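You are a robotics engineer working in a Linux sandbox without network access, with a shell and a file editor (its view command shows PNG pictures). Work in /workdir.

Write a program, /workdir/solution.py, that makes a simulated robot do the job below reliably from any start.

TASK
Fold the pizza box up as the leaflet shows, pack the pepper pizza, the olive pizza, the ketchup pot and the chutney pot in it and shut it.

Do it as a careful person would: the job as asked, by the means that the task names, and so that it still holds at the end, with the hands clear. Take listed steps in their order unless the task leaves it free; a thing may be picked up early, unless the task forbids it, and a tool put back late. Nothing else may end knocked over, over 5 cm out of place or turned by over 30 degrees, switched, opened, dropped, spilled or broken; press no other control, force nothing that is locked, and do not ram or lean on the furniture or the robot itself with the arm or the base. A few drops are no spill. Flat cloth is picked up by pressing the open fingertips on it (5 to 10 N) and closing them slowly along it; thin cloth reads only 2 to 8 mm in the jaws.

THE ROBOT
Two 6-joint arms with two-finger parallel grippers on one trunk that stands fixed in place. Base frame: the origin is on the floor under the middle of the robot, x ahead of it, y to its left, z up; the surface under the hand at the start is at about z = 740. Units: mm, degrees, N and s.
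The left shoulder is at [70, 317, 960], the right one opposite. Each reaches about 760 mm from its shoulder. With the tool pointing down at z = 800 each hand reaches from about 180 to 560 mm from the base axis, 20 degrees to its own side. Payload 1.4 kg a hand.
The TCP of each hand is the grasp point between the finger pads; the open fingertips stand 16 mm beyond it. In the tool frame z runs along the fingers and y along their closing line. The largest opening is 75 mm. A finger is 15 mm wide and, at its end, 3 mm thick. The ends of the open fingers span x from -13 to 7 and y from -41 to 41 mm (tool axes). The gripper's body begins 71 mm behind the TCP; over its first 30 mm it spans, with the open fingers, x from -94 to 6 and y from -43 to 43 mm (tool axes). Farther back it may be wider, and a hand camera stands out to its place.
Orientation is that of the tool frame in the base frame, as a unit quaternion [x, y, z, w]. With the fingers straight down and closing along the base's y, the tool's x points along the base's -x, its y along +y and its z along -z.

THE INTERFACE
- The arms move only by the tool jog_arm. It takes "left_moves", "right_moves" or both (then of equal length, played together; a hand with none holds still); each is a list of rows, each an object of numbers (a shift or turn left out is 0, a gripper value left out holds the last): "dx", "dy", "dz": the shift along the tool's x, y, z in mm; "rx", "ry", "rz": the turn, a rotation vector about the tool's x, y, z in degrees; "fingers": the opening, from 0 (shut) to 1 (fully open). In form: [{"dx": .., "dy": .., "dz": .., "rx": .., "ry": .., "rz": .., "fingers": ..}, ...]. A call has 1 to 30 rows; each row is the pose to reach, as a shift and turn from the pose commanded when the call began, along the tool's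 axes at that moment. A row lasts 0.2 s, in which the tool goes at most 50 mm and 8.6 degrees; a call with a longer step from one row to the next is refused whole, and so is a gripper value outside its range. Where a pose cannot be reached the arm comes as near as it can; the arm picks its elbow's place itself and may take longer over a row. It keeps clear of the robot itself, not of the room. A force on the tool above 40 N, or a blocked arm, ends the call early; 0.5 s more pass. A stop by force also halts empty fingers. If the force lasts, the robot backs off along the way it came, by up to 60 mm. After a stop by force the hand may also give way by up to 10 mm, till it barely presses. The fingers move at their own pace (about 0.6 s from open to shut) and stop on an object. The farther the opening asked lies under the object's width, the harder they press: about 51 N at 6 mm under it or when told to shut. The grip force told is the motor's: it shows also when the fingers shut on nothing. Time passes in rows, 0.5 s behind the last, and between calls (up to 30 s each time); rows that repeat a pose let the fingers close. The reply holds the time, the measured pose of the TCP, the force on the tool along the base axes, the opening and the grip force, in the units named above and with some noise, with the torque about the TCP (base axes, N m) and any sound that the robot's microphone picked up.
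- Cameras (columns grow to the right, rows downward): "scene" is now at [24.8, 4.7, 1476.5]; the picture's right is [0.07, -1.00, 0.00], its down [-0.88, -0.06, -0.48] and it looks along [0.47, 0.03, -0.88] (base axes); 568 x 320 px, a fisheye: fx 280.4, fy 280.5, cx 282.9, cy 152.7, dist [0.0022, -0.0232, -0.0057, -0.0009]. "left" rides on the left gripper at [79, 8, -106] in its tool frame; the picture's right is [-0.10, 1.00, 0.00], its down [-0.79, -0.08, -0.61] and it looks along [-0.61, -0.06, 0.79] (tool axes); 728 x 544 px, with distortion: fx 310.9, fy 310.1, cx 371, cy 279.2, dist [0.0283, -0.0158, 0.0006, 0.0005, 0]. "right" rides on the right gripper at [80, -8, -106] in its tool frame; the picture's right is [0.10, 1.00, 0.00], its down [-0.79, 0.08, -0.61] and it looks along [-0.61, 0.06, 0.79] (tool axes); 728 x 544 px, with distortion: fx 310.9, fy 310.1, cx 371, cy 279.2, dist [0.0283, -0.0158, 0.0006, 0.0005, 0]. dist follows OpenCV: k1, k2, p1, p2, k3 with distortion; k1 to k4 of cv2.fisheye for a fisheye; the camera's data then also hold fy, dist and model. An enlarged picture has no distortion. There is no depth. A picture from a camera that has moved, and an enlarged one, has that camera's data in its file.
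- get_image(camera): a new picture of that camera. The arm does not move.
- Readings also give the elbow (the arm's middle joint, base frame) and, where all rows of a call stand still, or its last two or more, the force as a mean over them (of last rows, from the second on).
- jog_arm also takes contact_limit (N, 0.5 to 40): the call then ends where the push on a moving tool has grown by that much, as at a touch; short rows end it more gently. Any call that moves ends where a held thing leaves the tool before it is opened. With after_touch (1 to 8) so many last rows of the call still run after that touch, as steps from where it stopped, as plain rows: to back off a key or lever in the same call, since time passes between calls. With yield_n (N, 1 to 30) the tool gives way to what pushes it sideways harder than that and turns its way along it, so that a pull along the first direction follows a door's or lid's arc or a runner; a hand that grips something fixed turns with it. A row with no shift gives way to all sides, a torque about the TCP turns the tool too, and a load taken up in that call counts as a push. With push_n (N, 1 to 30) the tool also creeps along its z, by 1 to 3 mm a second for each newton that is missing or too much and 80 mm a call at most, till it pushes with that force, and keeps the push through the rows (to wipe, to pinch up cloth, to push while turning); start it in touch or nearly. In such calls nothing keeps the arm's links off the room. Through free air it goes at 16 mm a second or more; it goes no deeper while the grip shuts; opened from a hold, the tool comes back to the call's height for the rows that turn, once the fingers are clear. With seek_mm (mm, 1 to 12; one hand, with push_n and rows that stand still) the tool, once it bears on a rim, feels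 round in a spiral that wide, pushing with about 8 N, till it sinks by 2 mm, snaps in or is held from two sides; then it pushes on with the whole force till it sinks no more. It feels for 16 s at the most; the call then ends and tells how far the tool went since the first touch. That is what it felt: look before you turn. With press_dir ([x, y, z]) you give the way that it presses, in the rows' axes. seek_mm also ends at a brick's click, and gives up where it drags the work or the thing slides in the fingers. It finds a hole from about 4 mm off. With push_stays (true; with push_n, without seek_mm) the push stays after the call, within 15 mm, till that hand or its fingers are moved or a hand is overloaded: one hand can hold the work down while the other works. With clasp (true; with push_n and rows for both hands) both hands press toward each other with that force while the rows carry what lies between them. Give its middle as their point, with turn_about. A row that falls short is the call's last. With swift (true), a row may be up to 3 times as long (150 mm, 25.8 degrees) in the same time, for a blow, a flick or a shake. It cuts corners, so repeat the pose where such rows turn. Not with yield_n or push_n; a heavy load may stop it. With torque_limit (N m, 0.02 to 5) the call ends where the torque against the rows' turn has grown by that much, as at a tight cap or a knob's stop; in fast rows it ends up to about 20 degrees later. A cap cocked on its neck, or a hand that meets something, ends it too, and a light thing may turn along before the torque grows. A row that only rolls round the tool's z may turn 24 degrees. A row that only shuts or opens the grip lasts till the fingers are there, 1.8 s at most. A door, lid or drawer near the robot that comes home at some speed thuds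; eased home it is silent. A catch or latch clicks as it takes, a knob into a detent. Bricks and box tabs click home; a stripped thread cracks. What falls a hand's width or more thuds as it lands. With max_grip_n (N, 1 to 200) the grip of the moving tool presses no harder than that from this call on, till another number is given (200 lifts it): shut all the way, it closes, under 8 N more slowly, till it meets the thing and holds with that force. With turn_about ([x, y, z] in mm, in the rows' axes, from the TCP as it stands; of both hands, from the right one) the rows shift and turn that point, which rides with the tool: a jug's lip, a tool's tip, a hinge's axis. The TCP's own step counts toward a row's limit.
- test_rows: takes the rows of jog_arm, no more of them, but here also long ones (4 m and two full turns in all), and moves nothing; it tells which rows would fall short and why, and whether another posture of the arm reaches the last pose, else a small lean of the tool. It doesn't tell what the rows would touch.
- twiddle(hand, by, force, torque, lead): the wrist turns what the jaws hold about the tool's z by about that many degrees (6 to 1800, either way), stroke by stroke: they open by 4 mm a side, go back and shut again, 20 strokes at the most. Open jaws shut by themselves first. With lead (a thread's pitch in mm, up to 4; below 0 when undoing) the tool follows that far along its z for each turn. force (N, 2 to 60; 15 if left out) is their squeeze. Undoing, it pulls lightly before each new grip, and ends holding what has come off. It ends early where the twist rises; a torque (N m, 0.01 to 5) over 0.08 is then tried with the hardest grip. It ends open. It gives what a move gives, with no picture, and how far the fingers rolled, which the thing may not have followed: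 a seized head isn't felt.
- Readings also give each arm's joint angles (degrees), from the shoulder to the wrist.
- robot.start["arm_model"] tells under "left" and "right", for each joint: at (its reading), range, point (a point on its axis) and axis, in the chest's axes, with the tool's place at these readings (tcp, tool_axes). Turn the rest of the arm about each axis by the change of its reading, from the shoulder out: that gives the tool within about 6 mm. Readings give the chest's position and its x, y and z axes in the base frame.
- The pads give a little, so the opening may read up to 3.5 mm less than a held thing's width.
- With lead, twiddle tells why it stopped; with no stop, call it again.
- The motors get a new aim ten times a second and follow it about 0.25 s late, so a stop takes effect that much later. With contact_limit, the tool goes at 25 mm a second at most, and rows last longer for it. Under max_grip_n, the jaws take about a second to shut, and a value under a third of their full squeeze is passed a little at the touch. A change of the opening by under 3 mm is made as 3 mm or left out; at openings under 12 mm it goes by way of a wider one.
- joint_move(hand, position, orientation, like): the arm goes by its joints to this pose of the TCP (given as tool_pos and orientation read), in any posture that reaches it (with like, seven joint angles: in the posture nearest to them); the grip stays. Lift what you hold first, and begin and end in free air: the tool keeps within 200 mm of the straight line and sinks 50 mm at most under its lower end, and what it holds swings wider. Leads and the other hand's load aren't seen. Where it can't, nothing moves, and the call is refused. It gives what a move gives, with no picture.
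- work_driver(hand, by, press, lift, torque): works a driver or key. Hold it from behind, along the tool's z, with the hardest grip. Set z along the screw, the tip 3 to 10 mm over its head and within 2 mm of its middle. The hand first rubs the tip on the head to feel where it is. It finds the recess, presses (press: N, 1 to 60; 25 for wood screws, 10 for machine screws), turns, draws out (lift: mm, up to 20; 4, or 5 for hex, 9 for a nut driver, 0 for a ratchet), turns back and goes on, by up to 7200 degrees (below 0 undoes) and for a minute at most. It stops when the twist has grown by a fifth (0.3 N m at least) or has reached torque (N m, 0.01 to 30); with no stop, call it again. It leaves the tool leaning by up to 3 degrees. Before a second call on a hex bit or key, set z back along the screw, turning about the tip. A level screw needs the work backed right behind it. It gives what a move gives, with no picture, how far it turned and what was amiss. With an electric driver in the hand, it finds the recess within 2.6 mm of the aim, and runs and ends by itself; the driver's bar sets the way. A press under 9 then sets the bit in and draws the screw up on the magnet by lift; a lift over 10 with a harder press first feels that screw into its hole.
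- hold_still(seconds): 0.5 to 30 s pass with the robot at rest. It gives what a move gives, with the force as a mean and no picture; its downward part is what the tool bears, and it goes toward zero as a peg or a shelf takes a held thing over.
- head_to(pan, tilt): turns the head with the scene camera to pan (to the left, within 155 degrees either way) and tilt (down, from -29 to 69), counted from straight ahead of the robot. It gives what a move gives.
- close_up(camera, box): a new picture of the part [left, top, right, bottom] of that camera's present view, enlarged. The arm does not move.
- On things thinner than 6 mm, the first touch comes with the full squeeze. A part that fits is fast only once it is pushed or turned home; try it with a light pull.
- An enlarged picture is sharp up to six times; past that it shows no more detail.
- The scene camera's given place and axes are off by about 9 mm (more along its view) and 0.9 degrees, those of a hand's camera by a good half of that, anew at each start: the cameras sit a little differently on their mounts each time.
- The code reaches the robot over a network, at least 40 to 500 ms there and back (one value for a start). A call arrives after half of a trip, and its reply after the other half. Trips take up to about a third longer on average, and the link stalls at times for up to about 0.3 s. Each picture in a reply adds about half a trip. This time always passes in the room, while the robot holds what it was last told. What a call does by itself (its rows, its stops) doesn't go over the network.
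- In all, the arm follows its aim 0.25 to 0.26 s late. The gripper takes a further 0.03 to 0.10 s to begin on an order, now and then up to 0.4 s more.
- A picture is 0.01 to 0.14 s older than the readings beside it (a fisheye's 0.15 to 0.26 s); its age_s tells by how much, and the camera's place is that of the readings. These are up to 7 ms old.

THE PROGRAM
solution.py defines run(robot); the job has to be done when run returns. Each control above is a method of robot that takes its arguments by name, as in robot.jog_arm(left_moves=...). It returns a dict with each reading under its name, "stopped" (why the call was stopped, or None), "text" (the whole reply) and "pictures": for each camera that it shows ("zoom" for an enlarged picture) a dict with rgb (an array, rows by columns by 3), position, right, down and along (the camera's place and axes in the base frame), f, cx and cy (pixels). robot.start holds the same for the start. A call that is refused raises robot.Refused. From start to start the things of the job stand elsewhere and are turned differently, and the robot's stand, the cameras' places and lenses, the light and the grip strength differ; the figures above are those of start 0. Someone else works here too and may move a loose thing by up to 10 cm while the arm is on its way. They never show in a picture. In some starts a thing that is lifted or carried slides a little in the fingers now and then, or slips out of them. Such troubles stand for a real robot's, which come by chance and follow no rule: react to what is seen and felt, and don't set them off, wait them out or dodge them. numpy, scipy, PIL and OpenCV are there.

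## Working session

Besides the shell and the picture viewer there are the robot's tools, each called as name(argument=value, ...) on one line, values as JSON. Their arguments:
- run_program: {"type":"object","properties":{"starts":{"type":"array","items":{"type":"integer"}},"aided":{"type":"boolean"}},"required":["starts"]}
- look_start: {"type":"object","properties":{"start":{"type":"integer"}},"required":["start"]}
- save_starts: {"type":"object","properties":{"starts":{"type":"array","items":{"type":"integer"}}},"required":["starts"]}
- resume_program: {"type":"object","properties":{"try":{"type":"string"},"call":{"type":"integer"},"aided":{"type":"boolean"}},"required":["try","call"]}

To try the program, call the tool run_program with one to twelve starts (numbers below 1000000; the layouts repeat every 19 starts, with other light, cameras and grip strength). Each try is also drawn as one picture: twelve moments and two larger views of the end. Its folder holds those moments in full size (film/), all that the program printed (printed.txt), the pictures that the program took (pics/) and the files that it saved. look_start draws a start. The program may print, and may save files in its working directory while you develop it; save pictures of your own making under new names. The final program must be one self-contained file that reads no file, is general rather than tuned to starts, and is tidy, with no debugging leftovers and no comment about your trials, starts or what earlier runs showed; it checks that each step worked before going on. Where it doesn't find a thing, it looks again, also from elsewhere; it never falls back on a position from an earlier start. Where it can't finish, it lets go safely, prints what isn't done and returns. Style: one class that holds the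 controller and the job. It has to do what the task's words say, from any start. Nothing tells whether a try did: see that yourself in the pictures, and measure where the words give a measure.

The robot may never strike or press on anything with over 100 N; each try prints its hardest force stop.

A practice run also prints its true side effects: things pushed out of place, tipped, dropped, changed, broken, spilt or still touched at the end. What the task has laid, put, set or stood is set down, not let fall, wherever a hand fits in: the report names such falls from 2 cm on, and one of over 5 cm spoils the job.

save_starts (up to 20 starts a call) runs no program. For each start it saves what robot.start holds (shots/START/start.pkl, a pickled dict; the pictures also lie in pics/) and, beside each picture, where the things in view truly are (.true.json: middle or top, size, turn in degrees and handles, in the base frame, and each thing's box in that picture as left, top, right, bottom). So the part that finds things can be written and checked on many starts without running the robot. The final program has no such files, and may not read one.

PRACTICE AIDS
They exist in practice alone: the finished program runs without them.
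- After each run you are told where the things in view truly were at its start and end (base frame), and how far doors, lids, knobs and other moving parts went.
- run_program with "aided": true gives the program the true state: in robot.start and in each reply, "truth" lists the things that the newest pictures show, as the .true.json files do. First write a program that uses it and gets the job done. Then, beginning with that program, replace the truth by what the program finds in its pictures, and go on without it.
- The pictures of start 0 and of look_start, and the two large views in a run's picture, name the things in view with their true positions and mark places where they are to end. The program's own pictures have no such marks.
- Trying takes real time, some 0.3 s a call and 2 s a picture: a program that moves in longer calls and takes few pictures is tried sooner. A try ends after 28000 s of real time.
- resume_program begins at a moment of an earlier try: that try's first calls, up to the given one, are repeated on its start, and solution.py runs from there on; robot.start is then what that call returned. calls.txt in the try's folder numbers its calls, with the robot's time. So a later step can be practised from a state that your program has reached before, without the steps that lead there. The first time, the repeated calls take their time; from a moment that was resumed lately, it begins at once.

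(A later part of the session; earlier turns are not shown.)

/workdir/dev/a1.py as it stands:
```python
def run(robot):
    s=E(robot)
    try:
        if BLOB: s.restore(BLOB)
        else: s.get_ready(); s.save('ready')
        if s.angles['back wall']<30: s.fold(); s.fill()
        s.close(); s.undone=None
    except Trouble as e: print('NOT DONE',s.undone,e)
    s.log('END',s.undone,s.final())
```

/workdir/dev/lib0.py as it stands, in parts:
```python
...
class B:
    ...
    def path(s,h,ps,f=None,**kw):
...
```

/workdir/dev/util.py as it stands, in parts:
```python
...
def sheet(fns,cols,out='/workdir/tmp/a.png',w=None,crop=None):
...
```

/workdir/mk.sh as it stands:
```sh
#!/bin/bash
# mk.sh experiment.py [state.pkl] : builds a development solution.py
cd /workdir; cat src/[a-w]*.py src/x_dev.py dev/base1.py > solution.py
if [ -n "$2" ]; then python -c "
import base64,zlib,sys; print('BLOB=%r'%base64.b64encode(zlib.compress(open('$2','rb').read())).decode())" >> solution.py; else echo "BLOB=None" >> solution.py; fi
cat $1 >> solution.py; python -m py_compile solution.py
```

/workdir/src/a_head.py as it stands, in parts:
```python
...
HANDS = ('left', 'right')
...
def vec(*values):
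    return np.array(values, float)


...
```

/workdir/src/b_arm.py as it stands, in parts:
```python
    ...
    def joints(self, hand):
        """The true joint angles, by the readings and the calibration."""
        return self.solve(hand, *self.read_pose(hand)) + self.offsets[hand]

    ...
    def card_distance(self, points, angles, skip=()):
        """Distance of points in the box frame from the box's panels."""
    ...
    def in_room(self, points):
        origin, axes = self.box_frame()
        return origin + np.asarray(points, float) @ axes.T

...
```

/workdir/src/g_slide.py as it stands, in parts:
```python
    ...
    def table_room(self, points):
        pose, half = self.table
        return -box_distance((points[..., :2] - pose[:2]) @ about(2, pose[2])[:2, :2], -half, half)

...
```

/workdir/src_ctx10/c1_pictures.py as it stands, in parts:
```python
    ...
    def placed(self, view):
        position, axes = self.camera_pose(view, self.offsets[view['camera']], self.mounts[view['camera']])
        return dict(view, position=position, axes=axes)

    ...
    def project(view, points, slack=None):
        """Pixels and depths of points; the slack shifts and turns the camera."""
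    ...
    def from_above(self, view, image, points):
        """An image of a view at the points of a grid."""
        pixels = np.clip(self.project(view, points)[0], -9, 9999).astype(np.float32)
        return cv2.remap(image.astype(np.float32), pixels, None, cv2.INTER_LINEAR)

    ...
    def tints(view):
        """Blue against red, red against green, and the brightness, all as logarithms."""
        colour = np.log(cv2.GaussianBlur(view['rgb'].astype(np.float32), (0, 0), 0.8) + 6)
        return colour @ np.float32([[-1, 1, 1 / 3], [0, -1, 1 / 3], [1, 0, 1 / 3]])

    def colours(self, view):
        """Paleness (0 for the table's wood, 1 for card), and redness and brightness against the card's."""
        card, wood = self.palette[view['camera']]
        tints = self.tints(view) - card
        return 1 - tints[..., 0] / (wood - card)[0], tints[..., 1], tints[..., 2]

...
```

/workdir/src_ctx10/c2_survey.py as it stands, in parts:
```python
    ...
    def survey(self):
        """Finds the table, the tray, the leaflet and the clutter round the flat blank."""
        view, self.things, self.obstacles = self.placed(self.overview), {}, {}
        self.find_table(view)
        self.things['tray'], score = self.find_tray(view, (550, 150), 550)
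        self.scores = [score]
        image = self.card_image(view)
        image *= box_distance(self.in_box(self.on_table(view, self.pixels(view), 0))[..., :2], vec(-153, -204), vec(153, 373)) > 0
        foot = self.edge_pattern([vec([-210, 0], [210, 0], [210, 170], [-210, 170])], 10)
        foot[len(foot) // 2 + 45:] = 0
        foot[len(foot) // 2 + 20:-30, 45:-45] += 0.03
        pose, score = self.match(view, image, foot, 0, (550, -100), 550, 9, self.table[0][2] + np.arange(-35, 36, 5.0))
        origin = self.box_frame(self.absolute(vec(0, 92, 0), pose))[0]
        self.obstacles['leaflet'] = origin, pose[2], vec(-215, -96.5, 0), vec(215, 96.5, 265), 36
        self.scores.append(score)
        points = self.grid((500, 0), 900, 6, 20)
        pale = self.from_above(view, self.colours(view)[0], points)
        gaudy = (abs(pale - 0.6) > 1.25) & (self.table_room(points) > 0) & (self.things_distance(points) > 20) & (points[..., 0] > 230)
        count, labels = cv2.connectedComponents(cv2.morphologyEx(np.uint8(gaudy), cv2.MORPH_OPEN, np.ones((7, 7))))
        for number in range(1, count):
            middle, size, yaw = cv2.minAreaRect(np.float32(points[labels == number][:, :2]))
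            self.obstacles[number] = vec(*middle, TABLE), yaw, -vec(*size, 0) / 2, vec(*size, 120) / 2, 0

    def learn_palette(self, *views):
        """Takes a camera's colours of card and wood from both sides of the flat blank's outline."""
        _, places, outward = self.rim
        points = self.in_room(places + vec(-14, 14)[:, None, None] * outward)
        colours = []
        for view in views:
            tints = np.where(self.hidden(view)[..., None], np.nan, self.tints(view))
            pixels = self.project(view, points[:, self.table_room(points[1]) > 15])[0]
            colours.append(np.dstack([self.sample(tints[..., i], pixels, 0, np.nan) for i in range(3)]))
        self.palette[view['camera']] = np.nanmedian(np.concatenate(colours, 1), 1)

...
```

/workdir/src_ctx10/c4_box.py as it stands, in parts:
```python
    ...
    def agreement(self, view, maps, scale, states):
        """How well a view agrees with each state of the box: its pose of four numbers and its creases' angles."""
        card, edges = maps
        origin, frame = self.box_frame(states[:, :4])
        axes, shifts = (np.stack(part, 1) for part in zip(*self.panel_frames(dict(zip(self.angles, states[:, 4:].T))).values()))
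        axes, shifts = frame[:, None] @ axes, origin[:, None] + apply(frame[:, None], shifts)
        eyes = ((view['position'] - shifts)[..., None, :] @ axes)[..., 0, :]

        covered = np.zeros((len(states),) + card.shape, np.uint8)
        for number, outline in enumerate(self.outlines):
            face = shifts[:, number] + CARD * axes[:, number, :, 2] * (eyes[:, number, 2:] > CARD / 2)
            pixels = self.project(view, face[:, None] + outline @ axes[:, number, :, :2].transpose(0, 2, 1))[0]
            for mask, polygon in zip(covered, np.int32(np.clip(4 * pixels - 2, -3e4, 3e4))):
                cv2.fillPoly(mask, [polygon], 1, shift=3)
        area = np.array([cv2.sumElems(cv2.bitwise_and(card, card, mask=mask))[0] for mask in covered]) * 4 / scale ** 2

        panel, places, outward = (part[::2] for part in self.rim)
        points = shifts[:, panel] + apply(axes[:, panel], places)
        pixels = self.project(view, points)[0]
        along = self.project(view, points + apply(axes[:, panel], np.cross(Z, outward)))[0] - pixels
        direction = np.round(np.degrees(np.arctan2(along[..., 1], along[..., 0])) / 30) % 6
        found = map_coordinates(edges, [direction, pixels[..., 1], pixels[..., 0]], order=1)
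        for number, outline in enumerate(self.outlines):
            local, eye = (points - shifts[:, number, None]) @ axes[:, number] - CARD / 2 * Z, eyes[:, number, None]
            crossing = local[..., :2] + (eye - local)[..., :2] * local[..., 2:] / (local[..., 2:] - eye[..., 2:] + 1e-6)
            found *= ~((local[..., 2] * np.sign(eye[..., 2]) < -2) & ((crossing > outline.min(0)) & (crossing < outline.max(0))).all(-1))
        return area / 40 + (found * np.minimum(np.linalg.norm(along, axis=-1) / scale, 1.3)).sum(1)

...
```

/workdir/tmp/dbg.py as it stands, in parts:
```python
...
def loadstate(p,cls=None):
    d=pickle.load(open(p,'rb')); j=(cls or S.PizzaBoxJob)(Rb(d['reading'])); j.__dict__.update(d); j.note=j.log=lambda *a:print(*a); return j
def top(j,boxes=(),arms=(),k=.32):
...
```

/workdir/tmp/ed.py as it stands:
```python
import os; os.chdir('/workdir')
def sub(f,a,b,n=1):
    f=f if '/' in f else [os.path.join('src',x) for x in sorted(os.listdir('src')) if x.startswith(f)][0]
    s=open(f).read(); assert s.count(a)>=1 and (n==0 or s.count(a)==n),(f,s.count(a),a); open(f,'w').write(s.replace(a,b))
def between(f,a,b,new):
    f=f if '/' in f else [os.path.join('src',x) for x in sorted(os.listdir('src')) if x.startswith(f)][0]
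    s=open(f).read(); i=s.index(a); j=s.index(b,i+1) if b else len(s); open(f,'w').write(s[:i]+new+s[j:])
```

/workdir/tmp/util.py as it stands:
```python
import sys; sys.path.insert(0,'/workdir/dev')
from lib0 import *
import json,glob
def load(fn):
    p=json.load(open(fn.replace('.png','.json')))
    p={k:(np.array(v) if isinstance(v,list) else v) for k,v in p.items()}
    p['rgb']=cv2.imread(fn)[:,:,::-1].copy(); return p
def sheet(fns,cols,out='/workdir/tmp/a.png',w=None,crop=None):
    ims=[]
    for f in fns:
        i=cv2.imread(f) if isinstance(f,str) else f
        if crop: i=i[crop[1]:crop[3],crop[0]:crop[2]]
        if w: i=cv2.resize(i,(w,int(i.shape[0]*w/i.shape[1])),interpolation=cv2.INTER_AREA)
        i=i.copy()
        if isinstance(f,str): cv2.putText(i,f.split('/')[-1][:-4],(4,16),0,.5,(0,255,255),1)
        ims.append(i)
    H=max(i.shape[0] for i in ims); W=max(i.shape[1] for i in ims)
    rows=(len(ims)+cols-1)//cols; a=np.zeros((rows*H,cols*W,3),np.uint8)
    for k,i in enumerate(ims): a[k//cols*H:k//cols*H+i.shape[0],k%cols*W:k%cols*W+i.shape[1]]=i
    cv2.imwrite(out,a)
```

```bash
cd /workdir; tmp/g 065_start8 106 160 | cut -c1-150; echo; tmp/g 065_start0 37 105| cut -c1-150
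```

```text
106 LOOKED fold the left side LBE=-8 LS=85 LFE=-8 box[324 6 137]
106 plan fold the right side 1.02 l{'lean': 30, 'flip': -1} box [322.9 13.7 138.5]
113 squeeze d19 h0 t-2 w69 l [85.2 1 3.7] F [3.3 -2.5 25.7] w 70.5 g 14.9 box[323 4 137]
114 to 31 t20 w68 l [88.1 0.9 4.6] F [3.8 0 24.3] w 62.9 g 9.1 RS=29 box[323 4 137]
115 to 47 t32 w66 l [89.6 -0.8 4.4] F [1.4 2.5 21.8] w 57.2 g 0.1 RS=14 box[323 4 137]
116 to 58 t38 w63 l [89.5 -1 4.8] F [1.1 3.8 19.7] w 53.2 g 0.1 box[323 4 137]
118 rest l [83.9 1.1 28.8] F [-4.8 -1.3 -3.8] w 74.8 g 0.2 box[323 4 137]
129 squeeze d20 h12 t-2 w69 l [86.6 1.6 3.5] F [-0.5 -2.7 22.4] w 68.3 g 12.4 box[323 2 137]
130 to 28 t7 w67 l [84.8 1.2 3.7] F [3.3 -3.7 25.6] w 66.2 g 10.2 RS=29 box[323 2 137]
131 to 43 t18 w64 l [84.8 0.8 4.1] F [3.7 -2.4 25.7] w 62.1 g 10.1 RS=43 box[323 2 137]
132 to 60 t30 w61 l [88.5 -0.6 4.5] F [-5 -1.1 20.9] w 55.1 g 4.1 RS=59 box[324 2 137]
133 to 72 t38 w57 l [90.7 -2.1 4.6] F [-0.1 3.7 22.2] w 51.8 g 0.0 RS=66 box[324 2 137]
135 rest l [82 2.4 31.6] F [-4.5 -1.1 -3.6] w 75.1 g 0.0 RS=30 box[324 2 137]
147 squeeze d26 h25 t-2 w69 l [82.9 2.6 3.8] F [-1 -5.2 19.6] w 62.6 g 3.6 RS=38 box[324 1 137]
148 to 46 t7 w63 l [80.5 1.7 3.9] F [5.1 -3.9 25.4] w 59.4 g 0.1 RS=52 box[324 1 137]
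149 to 63 t18 w59 l [79.6 1.4 3.8] F [4.1 -5.1 28 ] w 55.9 g 0.1 RS=66 box[324 1 137]
150 to 82 t29 w53 l [79.4 1.5 3.8] F [0 -2 25.5] w 52.4 g 0.1 RS=79 box[324 1 137]
151 to 103 t38 w42 l [83 0.9 4.7] F [-1 0.2 23.8] w 39.7 g 0.0 RS=98 box[324 1 137]
152 to 126 t38 w23 l [97.8 -5.1 4.7] F [0.1 5 20.6] w 23.0 g 8.7 RFE=-16 RS=106 box[324 1 137]
153 STOPPED  3 (left hand): the force on the tool passed its limit at 52 N (the readings are from after the stop)
153 KEY jog_arm stops so far 1, the hardest at 52 N
154 KEY jog_arm stops so far 1, the hardest at 52 N
155 KEY joint_move stops so far 1, the hardest at 52 N
156 KEY jog_arm stops so far 1, the hardest at 52 N
157 KEY jog_arm left hand out of reach row 2 (row 2: joint 4 at its end; short by 8.0 mm and 0.0 degrees)
157 KEY jog_arm stops so far 1, the hardest at 52 N
158 KEY joint_move stops so far 1, the hardest at 52 N
159 KEY jog_arm stops so far 1, the hardest at 52 N
160 LOOKED fold the right side LBE=-8 LS=85 RS=98 LFE=-8 box[344 -6 138]
160 plan fold the right side 0.07 r{'lean': 0, 'flip': -1} box [343.2 2.2 139.5]

37 things tray[2.1 -6.1 -1.2] pepp[1.9 -5.8 -0.7] oliv[1.8 -5.5 -0.5] ketc[2.3 -4.5 37.5] chut[2.1 -3.6 37.5]
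37 plan fold the left side 0.83 l{'lean': 0, 'flip': 1} box [333.5 127.2 181.5]
49 squeeze d19 h0 t-2 w69 l [-86.6 -63.7 -0.1] F [3.2 -1.3 23.1] w 65.1 g 15.3 box[340 123 -179]
50 to 31 t20 w63 l [-81 -65.4 -0.8] F [-5.6 1.7 9.8] w 54.3 g 0.0 LS=4 box[339 124 -179]
51 to 47 t32 w60 l [-79.5 -65.2 -1 ] F [-2.8 0.2 13.8] w 50.2 g 0.0 box[338 124 -179]
52 to 58 t38 w58 l [-79.5 -65.2 -0.2] F [-1.6 -0.9 14 ] w 50.5 g 0.2 box[337 124 -179]
54 rest l [-87.6 -59.4 31.9] F [-0.8 0.3 -5.9] w 75.1 g 0.0 box[335 124 -178]
64 squeeze d19 h3 t-2 w69 l [-84.6 -60.7 -0.2] F [-1 -0.7 25 ] w 67.5 g 15.4 box[336 124 -178]
65 to 35 t21 w65 l [-80.7 -62.8 -1 ] F [-5.4 1.9 12.9] w 55.6 g 0.1 LS=7 box[334 124 -178]
66 to 52 t33 w62 l [-79.5 -63.1 -0.9] F [-3 -0.3 14.7] w 53.2 g 0.0 box[334 124 -178]
67 to 63 t38 w59 l [-78.8 -63 -1.1] F [-0.4 -0.8 18.1] w 49.7 g 0.1 box[333 124 -178]
69 rest l [-85.6 -58.7 28 ] F [0.1 -0.7 -5.5] w 74.8 g 0.0 box[331 124 -177]
79 squeeze d19 h6 t-2 w69 l [-82.1 -60.1 -0.5] F [-2.3 -0.7 24.1] w 68.6 g 14.2 box[331 124 -177]
80 to 40 t21 w65 l [-79.5 -62.2 -1.5] F [-4.1 -2.2 24.3] w 60.5 g 2.5 LS=36 box[330 124 -177]
81 to 56 t33 w62 l [-81.9 -62.8 -0.9] F [-2.2 0 10.5] w 51.3 g 0.1 LS=16 box[327 124 -177]
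82 to 68 t38 w58 l [-79.5 -63 -1.1] F [-1.6 -1.1 15.7] w 49.4 g 0.0 box[326 124 -177]
84 rest l [-83.5 -59.1 27.3] F [-2.6 1.2 -5.1] w 75.1 g 0.0 box[323 123 -176]
96 squeeze d21 h14 t-2 w69 l [-83.2 -61.7 -0.2] F [3.8 -1.4 25.1] w 67.2 g 14.2 LS=15 box[323 123 -176]
97 to 30 t7 w66 l [-80.1 -61.2 -0.8] F [-0.9 -0.7 24.1] w 65.6 g 14.0 LS=28 box[323 123 -176]
98 to 46 t18 w63 l [-77.9 -62.6 -1.5] F [-4.3 1 22.3] w 61.3 g 8.3 LS=43 box[323 123 -176]
99 STOPPED  4 (left hand): the force on the tool passed its limit at 40 N (the readings are from after the stop)
99 KEY jog_arm stops so far 1, the hardest at 40 N
100 KEY jog_arm stops so far 1, the hardest at 40 N
101 KEY joint_move stops so far 1, the hardest at 40 N
102 KEY jog_arm stops so far 1, the hardest at 40 N
103 KEY jog_arm stops so far 1, the hardest at 40 N
104 KEY jog_arm stops so far 1, the hardest at 40 N
105 LOOKED fold the left side LS=19 box[318 123 -175]
105 plan fold the left side 0.0 l{'lean': 0, 'flip': -1} box [311.5 127 185.5]
```

```bash
cd /workdir; sed -i "s/-e '] snap'/-e 'stops so far' -e '] snap'/" tmp/g; tmp/g 065_start14 121 230 'plan|place|slid|LOOKED|KEY' | cut -c1-170; echo; tmp/g 065_start12 300 470 'plan|place|slid|LOOKED|KEY|rest|squeeze|STOP' | cut -c1-150 | head -40
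```

```text
121 KEY jog_arm right hand out of reach row 1 (row 1: joint 4 at its end; short by 8.0 mm and 2.0 degrees)
123 KEY jog_arm right hand out of reach row 6 (row 6: joint 4 at its end; short by 10.0 mm and 0.0 degrees)
124 KEY jog_arm right hand out of reach row 1 (row 1: joint 4 at its end; short by 13.0 mm and 1.0 degrees)
125 KEY jog_arm right hand out of reach row 1 (row 1: joint 4 at its end; short by 11.0 mm and 1.0 degrees)
129 KEY jog_arm right hand out of reach row 1 (row 1: joint 4 at its end; short by 9.0 mm and 0.0 degrees)
132 LOOKED fold the right side RS=80 box[433 -247 173]
132 place fold the left side inf 4.5 [333.7 -505.5 188 ] box [433.7 -245.5 173 ]
132 slide fold the left side 0.0 8 r{'spot': [106.5, 55.0, 30.5], 'side': 'right'} box [433.7 -245.5 173 ]
146 slid r [106.6 54.7 32.9] F [2 -4.3 13.3] w 2.6 g 26.6 RS=84 box[334 -508 -172]
150 plan fold the left side 0.0 r{'lean': 0, 'flip': -1} box [334.7 -506.5 188 ]
219 LOOKED fold the left side RS=80 LFE=-20 LS=89 LBE=-20 box[311 -512 -171]
219 place turn in the left front ear inf inf [311.7 -510.5 189 ] box [311.7 -510.5 189 ]
220 LOOKED turn in the left front ear RS=80 LFE=-20 LS=89 LBE=-20 box[311 -512 -171]
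220 place turn in the left front ear inf inf [311.7 -510.5 189 ] box [311.7 -510.5 189 ]
221 LOOKED turn in the left front ear RS=80 LFE=-20 LS=89 LBE=-20 box[311 -512 -171]
221 place turn in the left front ear inf inf [311.7 -510.5 189 ] box [311.7 -510.5 189 ]
222 LOOKED turn in the left front ear RS=80 LFE=-20 LS=89 LBE=-20 box[311 -512 -171]
222 place turn in the left front ear inf inf [311.7 -510.5 189 ] box [311.7 -510.5 189 ]
223 LOOKED turn in the left front ear RS=80 LFE=-20 LS=89 LBE=-20 box[311 -512 -171]

300 LOOKED turn in the right front ear RBE=-28 RFE=85 RS=91 LBE=-13 LS=87 LFE=86 box[327 -43 148]
300 plan fold the inner wall 0.0 l{'lean': 0, 'flip': -1} box [325.4 -43.5 148 ]
312 squeeze d18 h0 t-3 w69 l [31.5 -131.6 0.1] F [-3.1 -1.9 24.7] w 69.7 g 15.2 box[328 -41 148]
317 rest l [33 -129.2 28.8] F [-2 -0.4 -4.1] w 75.0 g 0.1 WT=6 IW=10 box[325 -47 148]
328 squeeze d19 h5 t-2 w69 l [28.4 -132.6 0.4] F [3.4 -0.1 23.7] w 67.8 g 15.0 box[326 -46 148]
333 rest l [26.7 -132.3 27.9] F [-0.4 0.1 -4 ] w 75.0 g 0.1 WT=7 IW=20 box[324 -50 148]
343 squeeze d19 h6 t-2 w69 l [34 -133.8 -0.2] F [-2.4 1.1 26.3] w 62.5 g 8.3 IW=23 box[325 -48 148]
348 rest l [34.1 -131.7 25.4] F [-1.8 -0.2 -4 ] w 75.0 g 0.1 WT=10 IW=32 box[325 -48 148]
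359 squeeze d20 h8 t-2 w69 l [29.9 -133.5 0.4] F [-2.9 1 23.3] w 61.6 g 0.4 box[325 -48 148]
365 rest l [31 -130.3 29.8] F [-4.6 1.6 -3 ] w 75.0 g 0.0 WT=10 IW=35 box[325 -47 148]
377 squeeze d20 h9 t-2 w69 l [33.1 -132.6 0.1] F [2.1 0.5 26.1] w 61.4 g 3.6 box[326 -46 148]
383 rest l [33 -132.5 26.1] F [-1.7 1.3 -2.9] w 75.0 g 0.1 WT=10 IW=37 box[327 -45 148]
391 squeeze d20 h9 t-2 w69 l [27.8 -132.5 0.3] F [4.1 -0.3 24.9] w 61.2 g 4.1 box[328 -43 148]
397 rest l [26.8 -125.9 27.3] F [-1.5 0.1 -3.5] w 74.8 g 0.0 WT=10 IW=39 box[328 -43 148]
402 LOOKED fold the inner wall RBE=-28 RFE=84 RS=91 LBE=-13 LS=87 WT=10 LFE=86 IW=39 box[328 -43 148]
402 plan fold the inner wall 0.0 l{'lean': 0, 'flip': -1} box [326.4 -43.5 148 ]
414 squeeze d20 h9 t-2 w69 l [27.3 -134.5 0.1] F [-2.1 0.8 25.2] w 61.8 g 0.7 box[329 -42 148]
420 rest l [28.7 -130.6 29 ] F [-1.2 0.4 -3.7] w 74.8 g 0.1 WT=10 IW=39 box[329 -42 148]
432 squeeze d20 h9 t-2 w69 l [31.6 -133.8 0.2] F [-3 -0.5 24.9] w 62.9 g 0.7 box[330 -41 148]
438 rest l [32.5 -131.4 27.4] F [-1 -0.1 -3.8] w 75.0 g 0.0 WT=10 IW=39 box[330 -40 148]
447 squeeze d20 h9 t-2 w69 l [23 -134.6 0.4] F [-1.9 -0.6 23.3] w 61.6 g 0.7 box[331 -39 148]
453 rest l [26.4 -129.6 29.1] F [0.2 -0.8 -3.4] w 75.0 g 0.0 WT=10 IW=39 box[331 -39 148]
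464 squeeze d20 h9 t-2 w69 l [30.5 -133.8 -0.4] F [-2.4 0.3 27.4] w 60.5 g 0.5 box[331 -38 148]
470 rest l [28.6 -130.7 28.8] F [-0.6 0.4 -3.7] w 75.0 g 0.0 WT=10 IW=40 box[331 -38 148]
```

```bash
cd /workdir/tmp; ls ../runs/065_start14/state* ../runs/065_start15/state*wing* ../runs/065_start0/state* | xargs -n1 basename | tr '\n' ' '; tail -5 ../runs/065_start0/log.txt | cut -c1-250; tmp=1; cd ..; tmp/g 065_start15 1000 1100 'plan|place|slid|LOOKED|KEY|STOP|UNS' | head -20; cd tmp; cat > t2.py <<'E'
from dbg import *
import glob
ims=[]
for f in ('14/state_132*','14/state_219*','15/state_*right_wing','0/state_*tray_back'):
    f=sorted(glob.glob(f'../runs/065_start{f}.pkl'),key=os.path.getmtime)[0]; j=loadstate(f); ims.append(top(j,[],[(h,j.joints(h),75) for h in HANDS]))
sheet(ims,2)
E
python t2.py
```

```text
state_1016_pack_the_ketchup_pot.pkl state_1041_pack_the_chutney_pot.pkl state_105_fold_the_left_side.pkl state_1063_put_the_tray_back.pkl state_1116_raise_the_back_wall.pkl state_1156_shut_the_lid.pkl state_163_fold_the_left_side.pkl state_280_fold_the_right_side.pkl state_307_turn_in_the_left_front_ear.pkl state_334_turn_in_the_right_front_ear.pkl state_436_fold_the_inner_wall.pkl state_475_lock_the_front_wall.pkl state_502_turn_in_the_left_back_ear.pkl state_545_turn_in_the_left_back_ear.pkl state_585_turn_in_the_right_back_ear.pkl state_625_fold_the_flap.pkl state_727_fold_the_left_wing.pkl state_770_fold_the_left_wing.pkl state_866_fold_the_right_wing.pkl state_888_fold_the_right_wing.pkl state_941_pack_the_pepper_pizza.pkl state_966_pack_the_olive_pizza.pkl state_994_pack_the_ketchup_pot.pkl state_ready.pkl state_132_fold_the_right_side.pkl state_219_fold_the_left_side.pkl state_220_turn_in_the_left_front_ear.pkl state_221_turn_in_the_left_front_ear.pkl state_222_turn_in_the_left_front_ear.pkl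 state_223_turn_in_the_left_front_ear.pkl state_ready.pkl state_1024_fold_the_right_wing.pkl state_1096_fold_the_right_wing.pkl state_938_fold_the_left_wing.pkl state_967_fold_the_right_wing.pkl state_999_fold_the_right_wing.pkl [1154 2064s] KEY jog_arm stops so far 1, the hardest at 40 N
[1155 2068s] KEY jog_arm stops so far 1, the hardest at 40 N
[1156 2068s] LOOKED shut the lid RBE=85 RS=89 RW=102 LBE=85 LS=90 LW=103 RFE=90 FW=89 IW=94 WT=85 F=20 LFE=90 box[ 355.  -52. -149.]
[1156 2068s] SAVED 1156_shut_the_lid call 1156
[1156 2068s] END None RBE=85 RS=89 RW=102 LBE=85 LS=90 LW=103 RFE=90 FW=89 IW=94 WT=85 F=20 LFE=90 box[ 355.  -52. -149.]
1019 STOPPED  1 (right hand): the arm was blocked (hand on something outside)
1024 LOOKED fold the right wing RS=90 FW=90 LS=90 WT=82 RFE=90 IW=98 LFE=90 LBE=86 LW=103 RBE=85 RW=2 F=58 box[486 -89 113]
1024 plan fold the right wing 1.0 r{'lean': 30, 'flip': -1} box [497.4 -90.2 113.1]
1090 STOPPED  1 (right hand): the arm was blocked (hand on something outside)
1093 KEY jog_arm right hand out of reach row 5 (row 5: joint 4 at its end; short by 7.0 mm and 0.0 degrees)
1096 LOOKED fold the right wing RS=89 FW=90 LS=90 WT=82 RFE=90 IW=98 LFE=90 LBE=86 LW=103 RBE=85 F=58 box[501 -83 110]
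```

View /workdir/tmp/a.png

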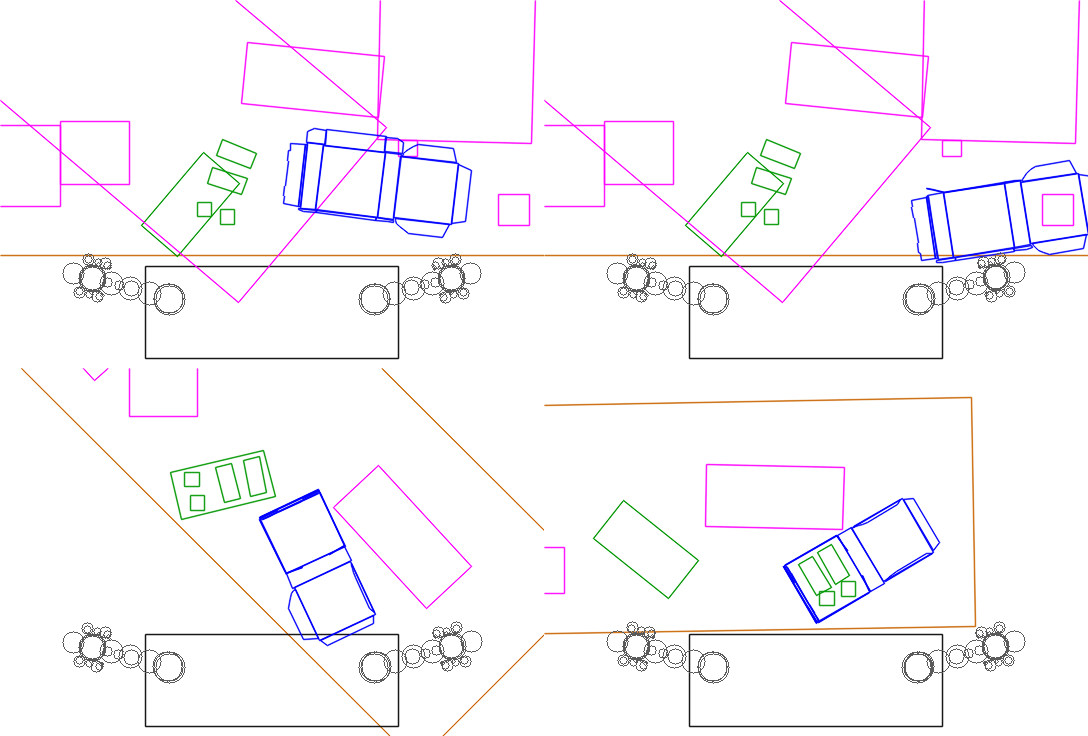

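```bash
cd /workdir/tmp; python - <<'E'
from dbg import *
import glob
ims=[]
for st in (14,17,12,15):
    j=loadstate(f'../runs/065_start{st}/state_ready.pkl'); v=j.placed(j.overview); pale=j.colours(v)[0]; print(st,j.palette,j.scores,len(j.obstacles))
    if st in(14,17): ims+=[v['rgb'][...,::-1].copy(),cv2.cvtColor(np.uint8(np.clip((pale+1)*85,0,255)),cv2.COLOR_GRAY2BGR)]
sheet(ims,2)
E
```

```text
14 {'scene': array([[-0.02,  0.  ,  5.54],
       [-0.31,  0.13,  5.27]], dtype=float32), 'right': array([[ 0.1 , -0.08,  5.42],
       [ 0.03, -0.06,  5.09]], dtype=float32), 'left': array([[-0.02,  0.  ,  5.32],
       [-0.09,  0.03,  5.17]], dtype=float32)} [np.float32(0.25854945), np.float32(0.2652366)] 7
17 {'scene': array([[ 0.01, -0.02,  5.55],
       [-0.3 ,  0.11,  5.23]], dtype=float32), 'right': array([[ 0.05, -0.05,  5.36],
       [-0.03,  0.  ,  4.99]], dtype=float32), 'left': array([[ 0.05, -0.05,  5.43],
       [-0.17,  0.05,  5.07]], dtype=float32)} [np.float32(0.24383414), np.float32(0.28362828)] 6
12 {'scene': array([[ 0.02, -0.02,  5.28],
       [-0.48,  0.18,  4.9 ]], dtype=float32), 'right': array([[-0.04,  0.02,  5.33],
       [-0.14,  0.07,  4.94]], dtype=float32), 'left': array([[ 0.03, -0.03,  5.38],
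       [-0.12,  0.05,  5.04]], dtype=float32)} [np.float32(0.21103477), np.float32(0.30394226)] 3
15 {'scene': array([[ 0.08, -0.05,  5.41],
       [-0.42,  0.15,  5.  ]], dtype=float32), 'right': array([[ 0.01, -0.02,  5.28],
       [-0.21,  0.08,  4.92]], dtype=float32), 'left': array([[-0.01,  0.  ,  5.46],
       [-0.25,  0.12,  5.12]], dtype=float32)} [np.float32(0.19481884), np.float32(0.2929398)] 3
```

View /workdir/tmp/a.png

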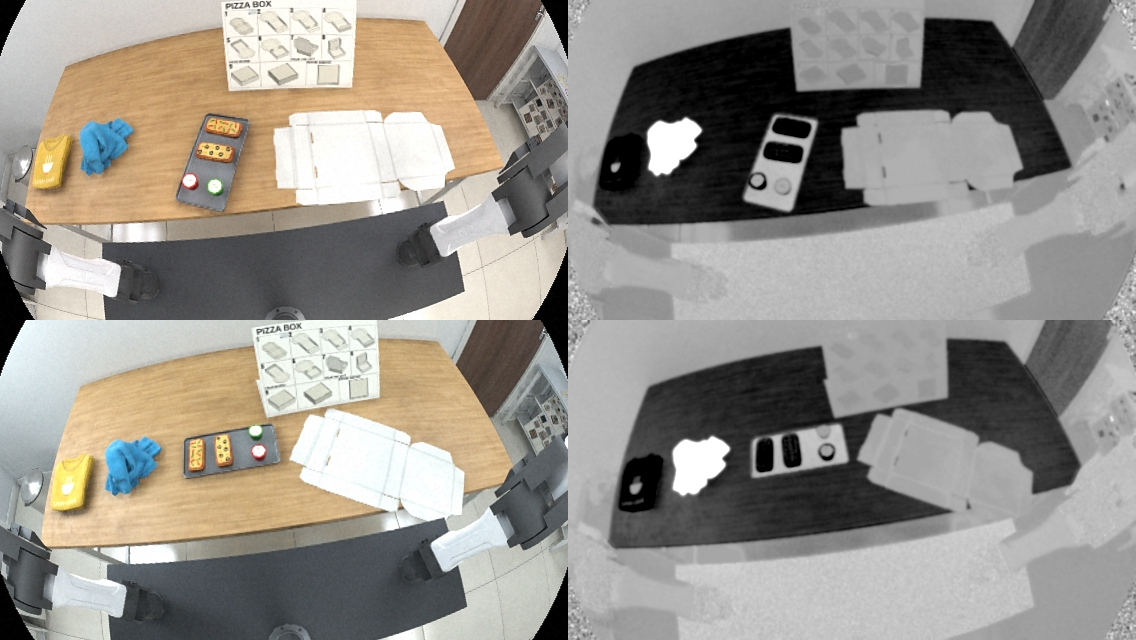

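```bash
cd /workdir/tmp; python - <<'E'
from ed import *
sub('c2',"""        points = self.in_room(places + vec(-14, 14)[:, None, None] * outward)
""","""        points = places + vec(-14, 14)[:, None, None] * outward
        points = self.in_room(points[:, (self.card_distance(points[1], self.angles) > 11) & (self.table_room(self.in_room(points[1])) > 15)])
""")
sub('c2',"pixels = self.project(view, points[:, self.table_room(points[1]) > 15])[0]","pixels = self.project(view, points)[0]")
sub('c2',"""        pale = self.from_above(view, self.colours(view)[0], points)
        gaudy = (abs(pale - 0.6) > 1.25) & (""","""        blue, (card, wood) = self.from_above(view, self.tints(view)[..., 0], points), self.palette['scene']
        gaudy = ((blue > card[0] + 0.45) | (blue < wood[0] - 0.55)) & (""")
E
cd ..; ./mk.sh dev/a1.py; cd tmp; cat > t2.py <<'E'
from dbg import *
from util import load
import glob
ims=[]
for st in (14,17,12,15,0,8):
    d=f'../runs/065_start{st}'; j=loadstate(d+'/state_ready.pkl'); j.things={}; j.obstacles={}; j.learn_palette(j.placed(j.overview)); j.survey(); print(st,j.palette['scene'].round(2).tolist(),j.scores,len(j.obstacles),j.things['tray'])
    if st in(14,17,8):
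      for h in HANDS:
        f=sorted(glob.glob(d+f'/pics/*_{h}.png'))[3]; im=cv2.resize(cv2.imread(f),None,fx=.5,fy=.5); ims.append(im)
sheet(ims,3)
E
python t2.py
```

```text
14 [[-0.019999999552965164, 0.0, 5.550000190734863], [-0.4699999988079071, 0.20000000298023224, 5.170000076293945]] [np.float32(0.27465633), np.float32(0.2870117)] 2 [421.  147.   71.1]
17 [[0.019999999552965164, -0.019999999552965164, 5.550000190734863], [-0.41999998688697815, 0.15000000596046448, 5.159999847412109]] [np.float32(0.25000343), np.float32(0.28267238)] 2 [517.   99.    1.8]
12 [[0.019999999552965164, -0.019999999552965164, 5.289999961853027], [-0.5, 0.1899999976158142, 4.840000152587891]] [np.float32(0.20573655), np.float32(0.30145165)] 2 [658.   45.   33.3]
15 [[0.07999999821186066, -0.05000000074505806, 5.409999847412109], [-0.4300000071525574, 0.1599999964237213, 4.960000038146973]] [np.float32(0.18832146), np.float32(0.2883889)] 2 [637.  156.   13.8]
0 [[0.15000000596046448, -0.10000000149011612, 5.429999828338623], [-0.25, 0.07999999821186066, 5.010000228881836]] [np.float32(0.2154433), np.float32(0.26714304)] 2 [433.  534.  141.3]
8 [[-0.05999999865889549, 0.03999999910593033, 5.349999904632568], [-0.5600000023841858, 0.25, 4.909999847412109]] [np.float32(0.18846054), np.float32(0.2978568)] 2 [718.  111.    1.8]
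```

View /workdir/tmp/a.png

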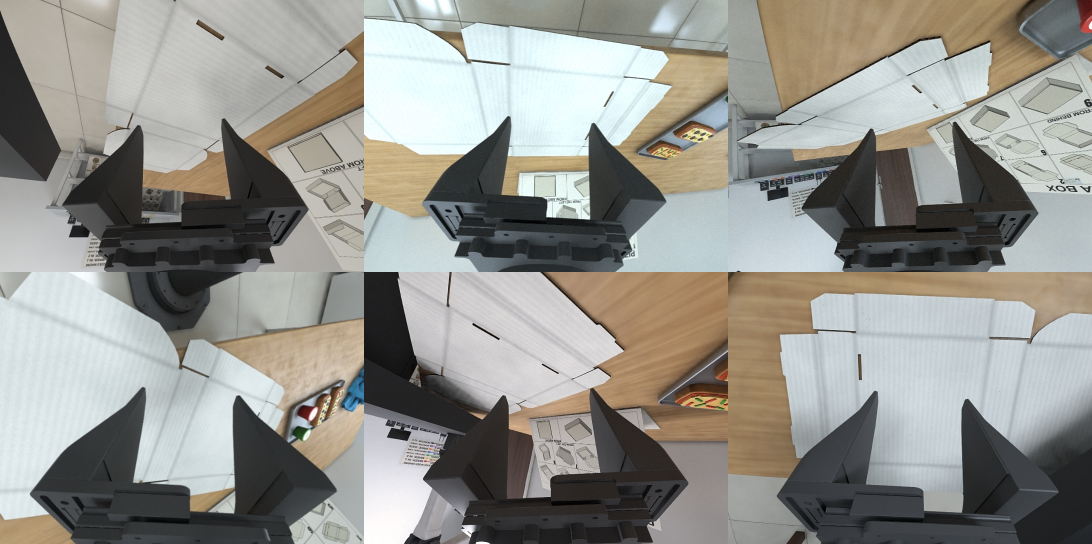

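```bash
cd /workdir; tmp/g 065_start15 938 968 | cut -c1-160| head -22; echo; tmp/g 065_start0 1063 1116 | cut -c1-170
```

```text
938 LOOKED fold the left wing RS=90 FW=90 LS=90 WT=81 RFE=90 IW=98 LFE=90 LBE=86 LW=103 RBE=84 F=58 box[472 -14 129]
938 place fold the right wing 2.63 2.19 [483.3 -95.2 114.1] box [483.3 -15.2 129.1]
938 slide fold the right wing 0.0 8 l{'spot': [101.6, 55.0, 30.9], 'side': 'right'} box [483.3 -15.2 129.1]
948 slid l [101.3 54.6 32.3] F [10.5 5.2 1.2] w 2.2 g 23.7 box[476 -93 115]
952 plan fold the right wing 0.59 r{'lean': 30, 'flip': -1} box [487.4 -94.2 115.1]
961 UNSETTLED right [-2.4 2.6 3.4] q [42 55.8 85.8 68.7 83.5 15.6] lack [0.3 0.2 -0.2 -0.9 0.1 0.6] trim [-0.3 0.9 0.4 -3 -0.3 -1.1] F [-0.1 3 19.8]
962 STOPPED  3 (right hand): the arm was blocked (hand on something outside)
967 LOOKED fold the right wing RS=90 FW=90 LS=90 WT=82 RFE=90 IW=98 LFE=90 LBE=86 LW=103 RBE=85 F=58 box[476 -94 115]
967 plan fold the right wing 0.58 r{'lean': 30, 'flip': -1} box [487.4 -95.2 115.1]

1063 LOOKED put the tray back RBE=84 RS=89 RW=102 LBE=85 LS=90 LW=103 RFE=90 FW=90 IW=96 WT=84 F=46 LFE=90 box[346 -39 -150]
1065 things tray[2.1 -7 -0.6] pepp[1 -0 -0.5] oliv[1.5 -0.6 -0.5] ketc[0.2 -0.2 -50.5] chut[0.1 -0.5 -50.5]
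1065 plan raise the back wall 0.67 r{'x': 0, 'lean': -24, 'flip': 1, 'back': 34} l{'spot': [0.0, -93.2, 20.0], 'lean': 0, 'flip': -1} box [341 -34.7 210.5]
1078 wall held l [-0.3 -92.6 19.7] F [2.3 -6.8 3.1] w 8.6 g 50.3 box[347 -41 -150]
1088 table r [-0.7 343.1 2.8] F [-3.7 7.4 8.5] w 0.0 g 39.1 F=0 box[348 -42 -150]
1089 corner r [0.6 324.7 3.8] F [4.5 -2.1 7.5] w 0.0 g 39.4 F=20 box[349 -44 -150]
1090 4 r [6.1 317.4 10.7] F [0.1 0.8 -3.8] w 0.0 g 38.4 box[361 -58 -150] tilt2
1091 16 r [3.2 320.8 36.1] F [-2.4 4 -3.9] w 0.0 g 39.4 box[361 -57 -149] tilt2
1092 40 r [0.5 291.9 91.4] F [-5.5 9.4 -2.6] w 0.0 g 39.2 box[361 -57 -149] tilt2
1093 60 r [1 232.7 122.8] F [-6.1 7.7 -1.8] w 0.0 g 39.2 box[361 -57 -149] tilt2
1094 75 r [0.6 188.9 102.7] F [-5.5 6.7 -1.7] w 0.0 g 38.2 BW=-2 box[361 -57 -149] tilt2
1095 low r [-2.2 170.6 24.8] F [1.6 1.4 2.7] w 0.0 g 38.8 box[361 -57 -149] tilt2
1103 crease r [0.1 148.8 4.2] F [-3.7 5.5 -1.3] w 0.0 g 39.3 L=3 box[359 -54 -149] tilt1
1105 pushed r [11.6 124.7 15.9] F [3 -2.7 2.2] w 0.0 g 39.7 box[378 -73 -148] tilt4
1106 wall 16 r [10.4 119 34 ] F [-0 -0.7 -3.9] w 0.0 g 39.5 box[378 -73 -148] tilt4
1107 wall 35 r [9.3 116.4 45.7] F [-3.9 4.5 -4.2] w 0.0 g 39.3 box[379 -74 -148] tilt4
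1108 wall 54 r [10.8 109.2 51.6] F [-4.2 4.3 -4.3] w 0.0 g 39.2 box[379 -74 -148] tilt4
1109 wall 90 r [9.8 86.1 54.6] F [-5.8 3.8 -3.7] w 0.0 g 39.7 box[379 -74 -148] tilt4
1112 off r [-2 197.9 44.2] F [3.8 -5.3 2.2] w 0.0 g 39.0 BW=0 L=-0 IW=94 WT=85 box[355 -52 -149]
1116 LOOKED raise the back wall RBE=85 RS=89 RW=102 LBE=85 LS=90 LW=103 RFE=90 FW=89 IW=94 WT=85 F=20 LFE=90 box[355 -52 -149]
1116 plan shut the lid 1.16 l{'x': 0, 'lean': 0, 'flip': -1, 'back': -36} r{'spot': [0.0, 107.0, 0.0], 'lean': 0, 'flip': 1} box [350.1 -47.6 211.5]
```

```bash
cd /workdir; tmp/g 065_start15 300 700 'plan|place|slid|LOOKED|KEY|STOP|UNS' | cut -c1-165| head -30;  tmp/g 065_start17 330 480 'plan|place|slid|LOOKED|KEY|STOP|UNS|rest' | cut -c1-150| head -12; tmp/g 065_start0 585 900 'LOOKED|rest' | sed -E 's/ F \[[^]]*\]//' | cut -c1-150
```

```text
308 LOOKED turn in the right front ear RS=87 LS=88 RFE=85 LFE=85 LBE=-13 RBE=-12 box[331 -141 127]
308 plan fold the inner wall 0.0 r{'lean': 0, 'flip': 1} box [342.5 -142.4 127.1]
352 STOPPED  4 (right hand): the force on the tool passed its limit at 40 N (the readings are from after the stop)
357 LOOKED fold the inner wall RS=87 LS=88 RFE=84 LFE=85 LBE=-13 RBE=-12 box[308 -152 127]
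357 plan fold the inner wall 0.0 r{'lean': 0, 'flip': 1} box [319.5 -153.5 127.1]
448 LOOKED fold the inner wall RS=87 LS=87 WT=11 RFE=84 IW=3 LFE=84 LBE=-13 RBE=-12 box[234 -196 128]
448 plan fold the inner wall 0.06 r{'lean': 0, 'flip': 1} box [245.5 -197.5 128.1]
510 KEY jog_arm right hand out of reach row 5 (row 5: the arm would meet the robot's body; short by 5.0 mm and 5.0 degrees)
511 KEY jog_arm right hand out of reach row 1 (row 1: the arm would meet the robot's body; short by 24.0 mm and 3.0 degrees)
512 KEY jog_arm right hand out of reach row 1 (row 1: the arm would meet the robot's body; short by 27.0 mm and 3.0 degrees)
518 LOOKED fold the inner wall RS=87 LS=87 WT=21 RFE=83 IW=4 LFE=84 LBE=-13 RBE=-12 box[171 -236 129]
518 place fold the inner wall inf 1.74 [262.6 -237.6 129.1] box [182.6 -237.6 129.1]
518 slide fold the inner wall 0.25 8 r{'spot': [-103.0, 0.0, 30.9], 'side': 'left'} box [182.6 -237.6 129.1]
529 slid r [-103.2 -0.3 30.8] F [2.7 1.6 -0.8] w 2.2 g 23.8 box[251 -236 129]
533 plan fold the inner wall 0.0 r{'lean': 0, 'flip': 1} box [262.6 -237.5 129.1]
594 KEY jog_arm right hand out of reach row 3 (row 3: the arm would meet the robot's body; short by 3.0 mm and 2.0 degrees)
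595 KEY jog_arm right hand out of reach row 1 (row 1: the arm would meet the robot's body; short by 20.0 mm and 4.0 degrees)
596 KEY jog_arm right hand out of reach row 1 (row 1: the arm would meet the robot's body; short by 25.0 mm and 5.0 degrees)
602 LOOKED fold the inner wall RS=87 LS=87 WT=84 RFE=85 IW=7 LFE=85 LBE=-13 RBE=-12 box[211 -257 129]
602 place lock the front wall inf 3.1 [362.6 1.4 144.1] box [222.6 -258.6 129.1]
602 slide lock the front wall 0.07 8 r{'spot': [-103.0, -55.0, 30.9], 'side': 'left'} box [222.6 -258.6 129.1]
615 slid r [-103.4 -56.6 32.1] F [-4.3 -6.8 4.8] w 2.2 g 24.0 box[355 3 143]
619 plan lock the front wall 0.86 l{'x': 0, 'lean': -15, 'flip': -1} r{'spot': [55.0, 70.0, 3.0]} box [366.3 1.6 143.1]
646 STOPPED  20 (left hand): the held thing left the tool
647 STOPPED  2 (left hand): the held thing left the tool
653 KEY jog_arm heard click, click
659 LOOKED lock the front wall RS=89 FW=90 LS=89 WT=81 RFE=90 IW=98 LFE=90 LBE=-13 RBE=-12 box[354 -7 143]
659 place turn in the left back ear 2.8 2.67 [365.3 -168.4 128.1] box [365.3 -8.4 143.1]
659 plan turn in the left back ear 2.8 r{'flip': 1, 'lean': 0, 'most': 100, 'askew': 0} l{'spot': [55.0, -55.0, 3.0]} box [365.3 -8.4 143.1]
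689 LOOKED turn in the left back ear RS=89 FW=90 LS=90 WT=81 RFE=90 IW=98 LFE=90 LBE=58 RBE=-12 box[354 -7 143]
344 rest r [15.3 -131.8 28.5] F [-1.6 -0.8 -4.3] w 74.9 g 0.0 WT=6 IW=6 box[415 -280 161]
358 STOPPED  3 (right hand): the held thing left the tool
360 rest r [24.1 -126 25.5] F [0.5 -1 -5.3] w 74.9 g 0.0 box[404 -296 162]
377 rest r [18.4 -131.1 29.1] F [-1.6 -0.4 -3.7] w 74.5 g 0.0 WT=12 IW=14 box[401 -301 162]
395 rest r [16.2 -133.2 31.2] F [-0.3 -0.3 -4.8] w 74.9 g 0.0 WT=15 IW=18 box[394 -307 162]
413 rest r [17.7 -132.4 33.6] F [-1.2 -0.1 -5.1] w 74.9 g 0.0 WT=17 IW=20 box[390 -311 162]
429 rest r [17.6 -131.1 29.5] F [0.8 -0.3 -4 ] w 74.5 g 0.0 WT=21 IW=22 box[391 -308 162]
434 LOOKED fold the inner wall RS=81 RFE=85 WT=21 IW=22 LS=83 LFE=85 LBE=-4 box[391 -308 162]
434 plan fold the inner wall 0.0 r{'lean': 0, 'flip': -1} box [391.9 -307.9 162 ]
452 rest r [27.2 -128.7 25.3] F [-0.6 -0.7 -4.5] w 74.9 g 0.1 WT=40 IW=51 box[391 -306 162]
471 rest r [26.8 -119.4 28.7] F [-0.1 0.1 -4.7] w 74.9 g 0.2 WT=44 IW=51 box[392 -306 162]
585 LOOKED turn in the right back ear RBE=85 RS=90 LBE=86 LS=90 RFE=90 FW=90 IW=96 WT=83 LFE=90 box[392 -118 -161]
600 rest r [43.2 304.2 22.8] w 74.8 g 0.1 F=27 box[391 -112 -161]
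620 rest r [46.4 297.5 29.6] w 74.5 g 0.1 F=60 box[391 -113 -161]
625 LOOKED fold the flap RBE=84 RS=90 LBE=86 LS=90 RFE=90 FW=90 IW=96 WT=83 F=60 LFE=90 box[391 -113 -161]
639 rest r [-68.5 220.9 25.3] w 75.1 g 0.1 box[389 -112 -162]
654 rest r [-69.5 220.1 26 ] w 74.5 g 0.0 box[387 -111 -162]
672 rest r [-72.6 222 32.9] w 74.8 g 0.2 box[380 -110 -163]
689 rest r [-72.6 219.6 28.5] w 74.8 g 0.0 box[377 -108 -163]
703 rest r [-74.4 220 27 ] w 74.5 g 0.1 box[368 -107 -164]
722 rest r [-72.4 219.6 29.5] w 74.8 g 0.0 LW=34 box[347 -103 -167]
727 LOOKED fold the left wing RBE=84 RS=90 LBE=86 LS=90 LW=34 RFE=90 FW=90 IW=96 WT=83 F=59 LFE=90 box[347 -103 -167]
746 rest r [-65 286.2 25.4] w 74.5 g 0.0 LW=88 box[347 -103 -167]
765 rest r [-52.2 289.3 30.3] w 75.1 g 0.0 LW=103 box[347 -103 -167]
770 LOOKED fold the left wing RBE=84 RS=90 LBE=86 LS=90 LW=103 RFE=90 FW=90 IW=96 WT=83 F=45 LFE=90 box[347 -103 -167]
786 rest r [73.7 216.9 24.3] w 75.1 g 0.0 box[347 -102 -166]
800 rest r [68.2 221 23.1] w 75.1 g 0.1 box[348 -102 -166]
816 rest r [73.7 218.5 24.4] w 75.1 g 0.0 box[350 -101 -165]
835 rest r [73.2 218.9 22.3] w 74.8 g 0.0 RW=34 box[354 -96 -162]
866 LOOKED fold the right wing RBE=84 RS=90 RW=83 LBE=85 LS=90 LW=103 RFE=90 FW=90 IW=96 WT=83 F=46 LFE=90 box[361 -96 -163]
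883 rest r [43.9 221.8 29 ] w 75.1 g 0.1 RW=102 box[360 -96 -163]
888 LOOKED fold the right wing RBE=84 RS=90 RW=102 LBE=85 LS=90 LW=103 RFE=90 FW=90 IW=96 WT=83 F=46 LFE=90 box[360 -96 -163]
```

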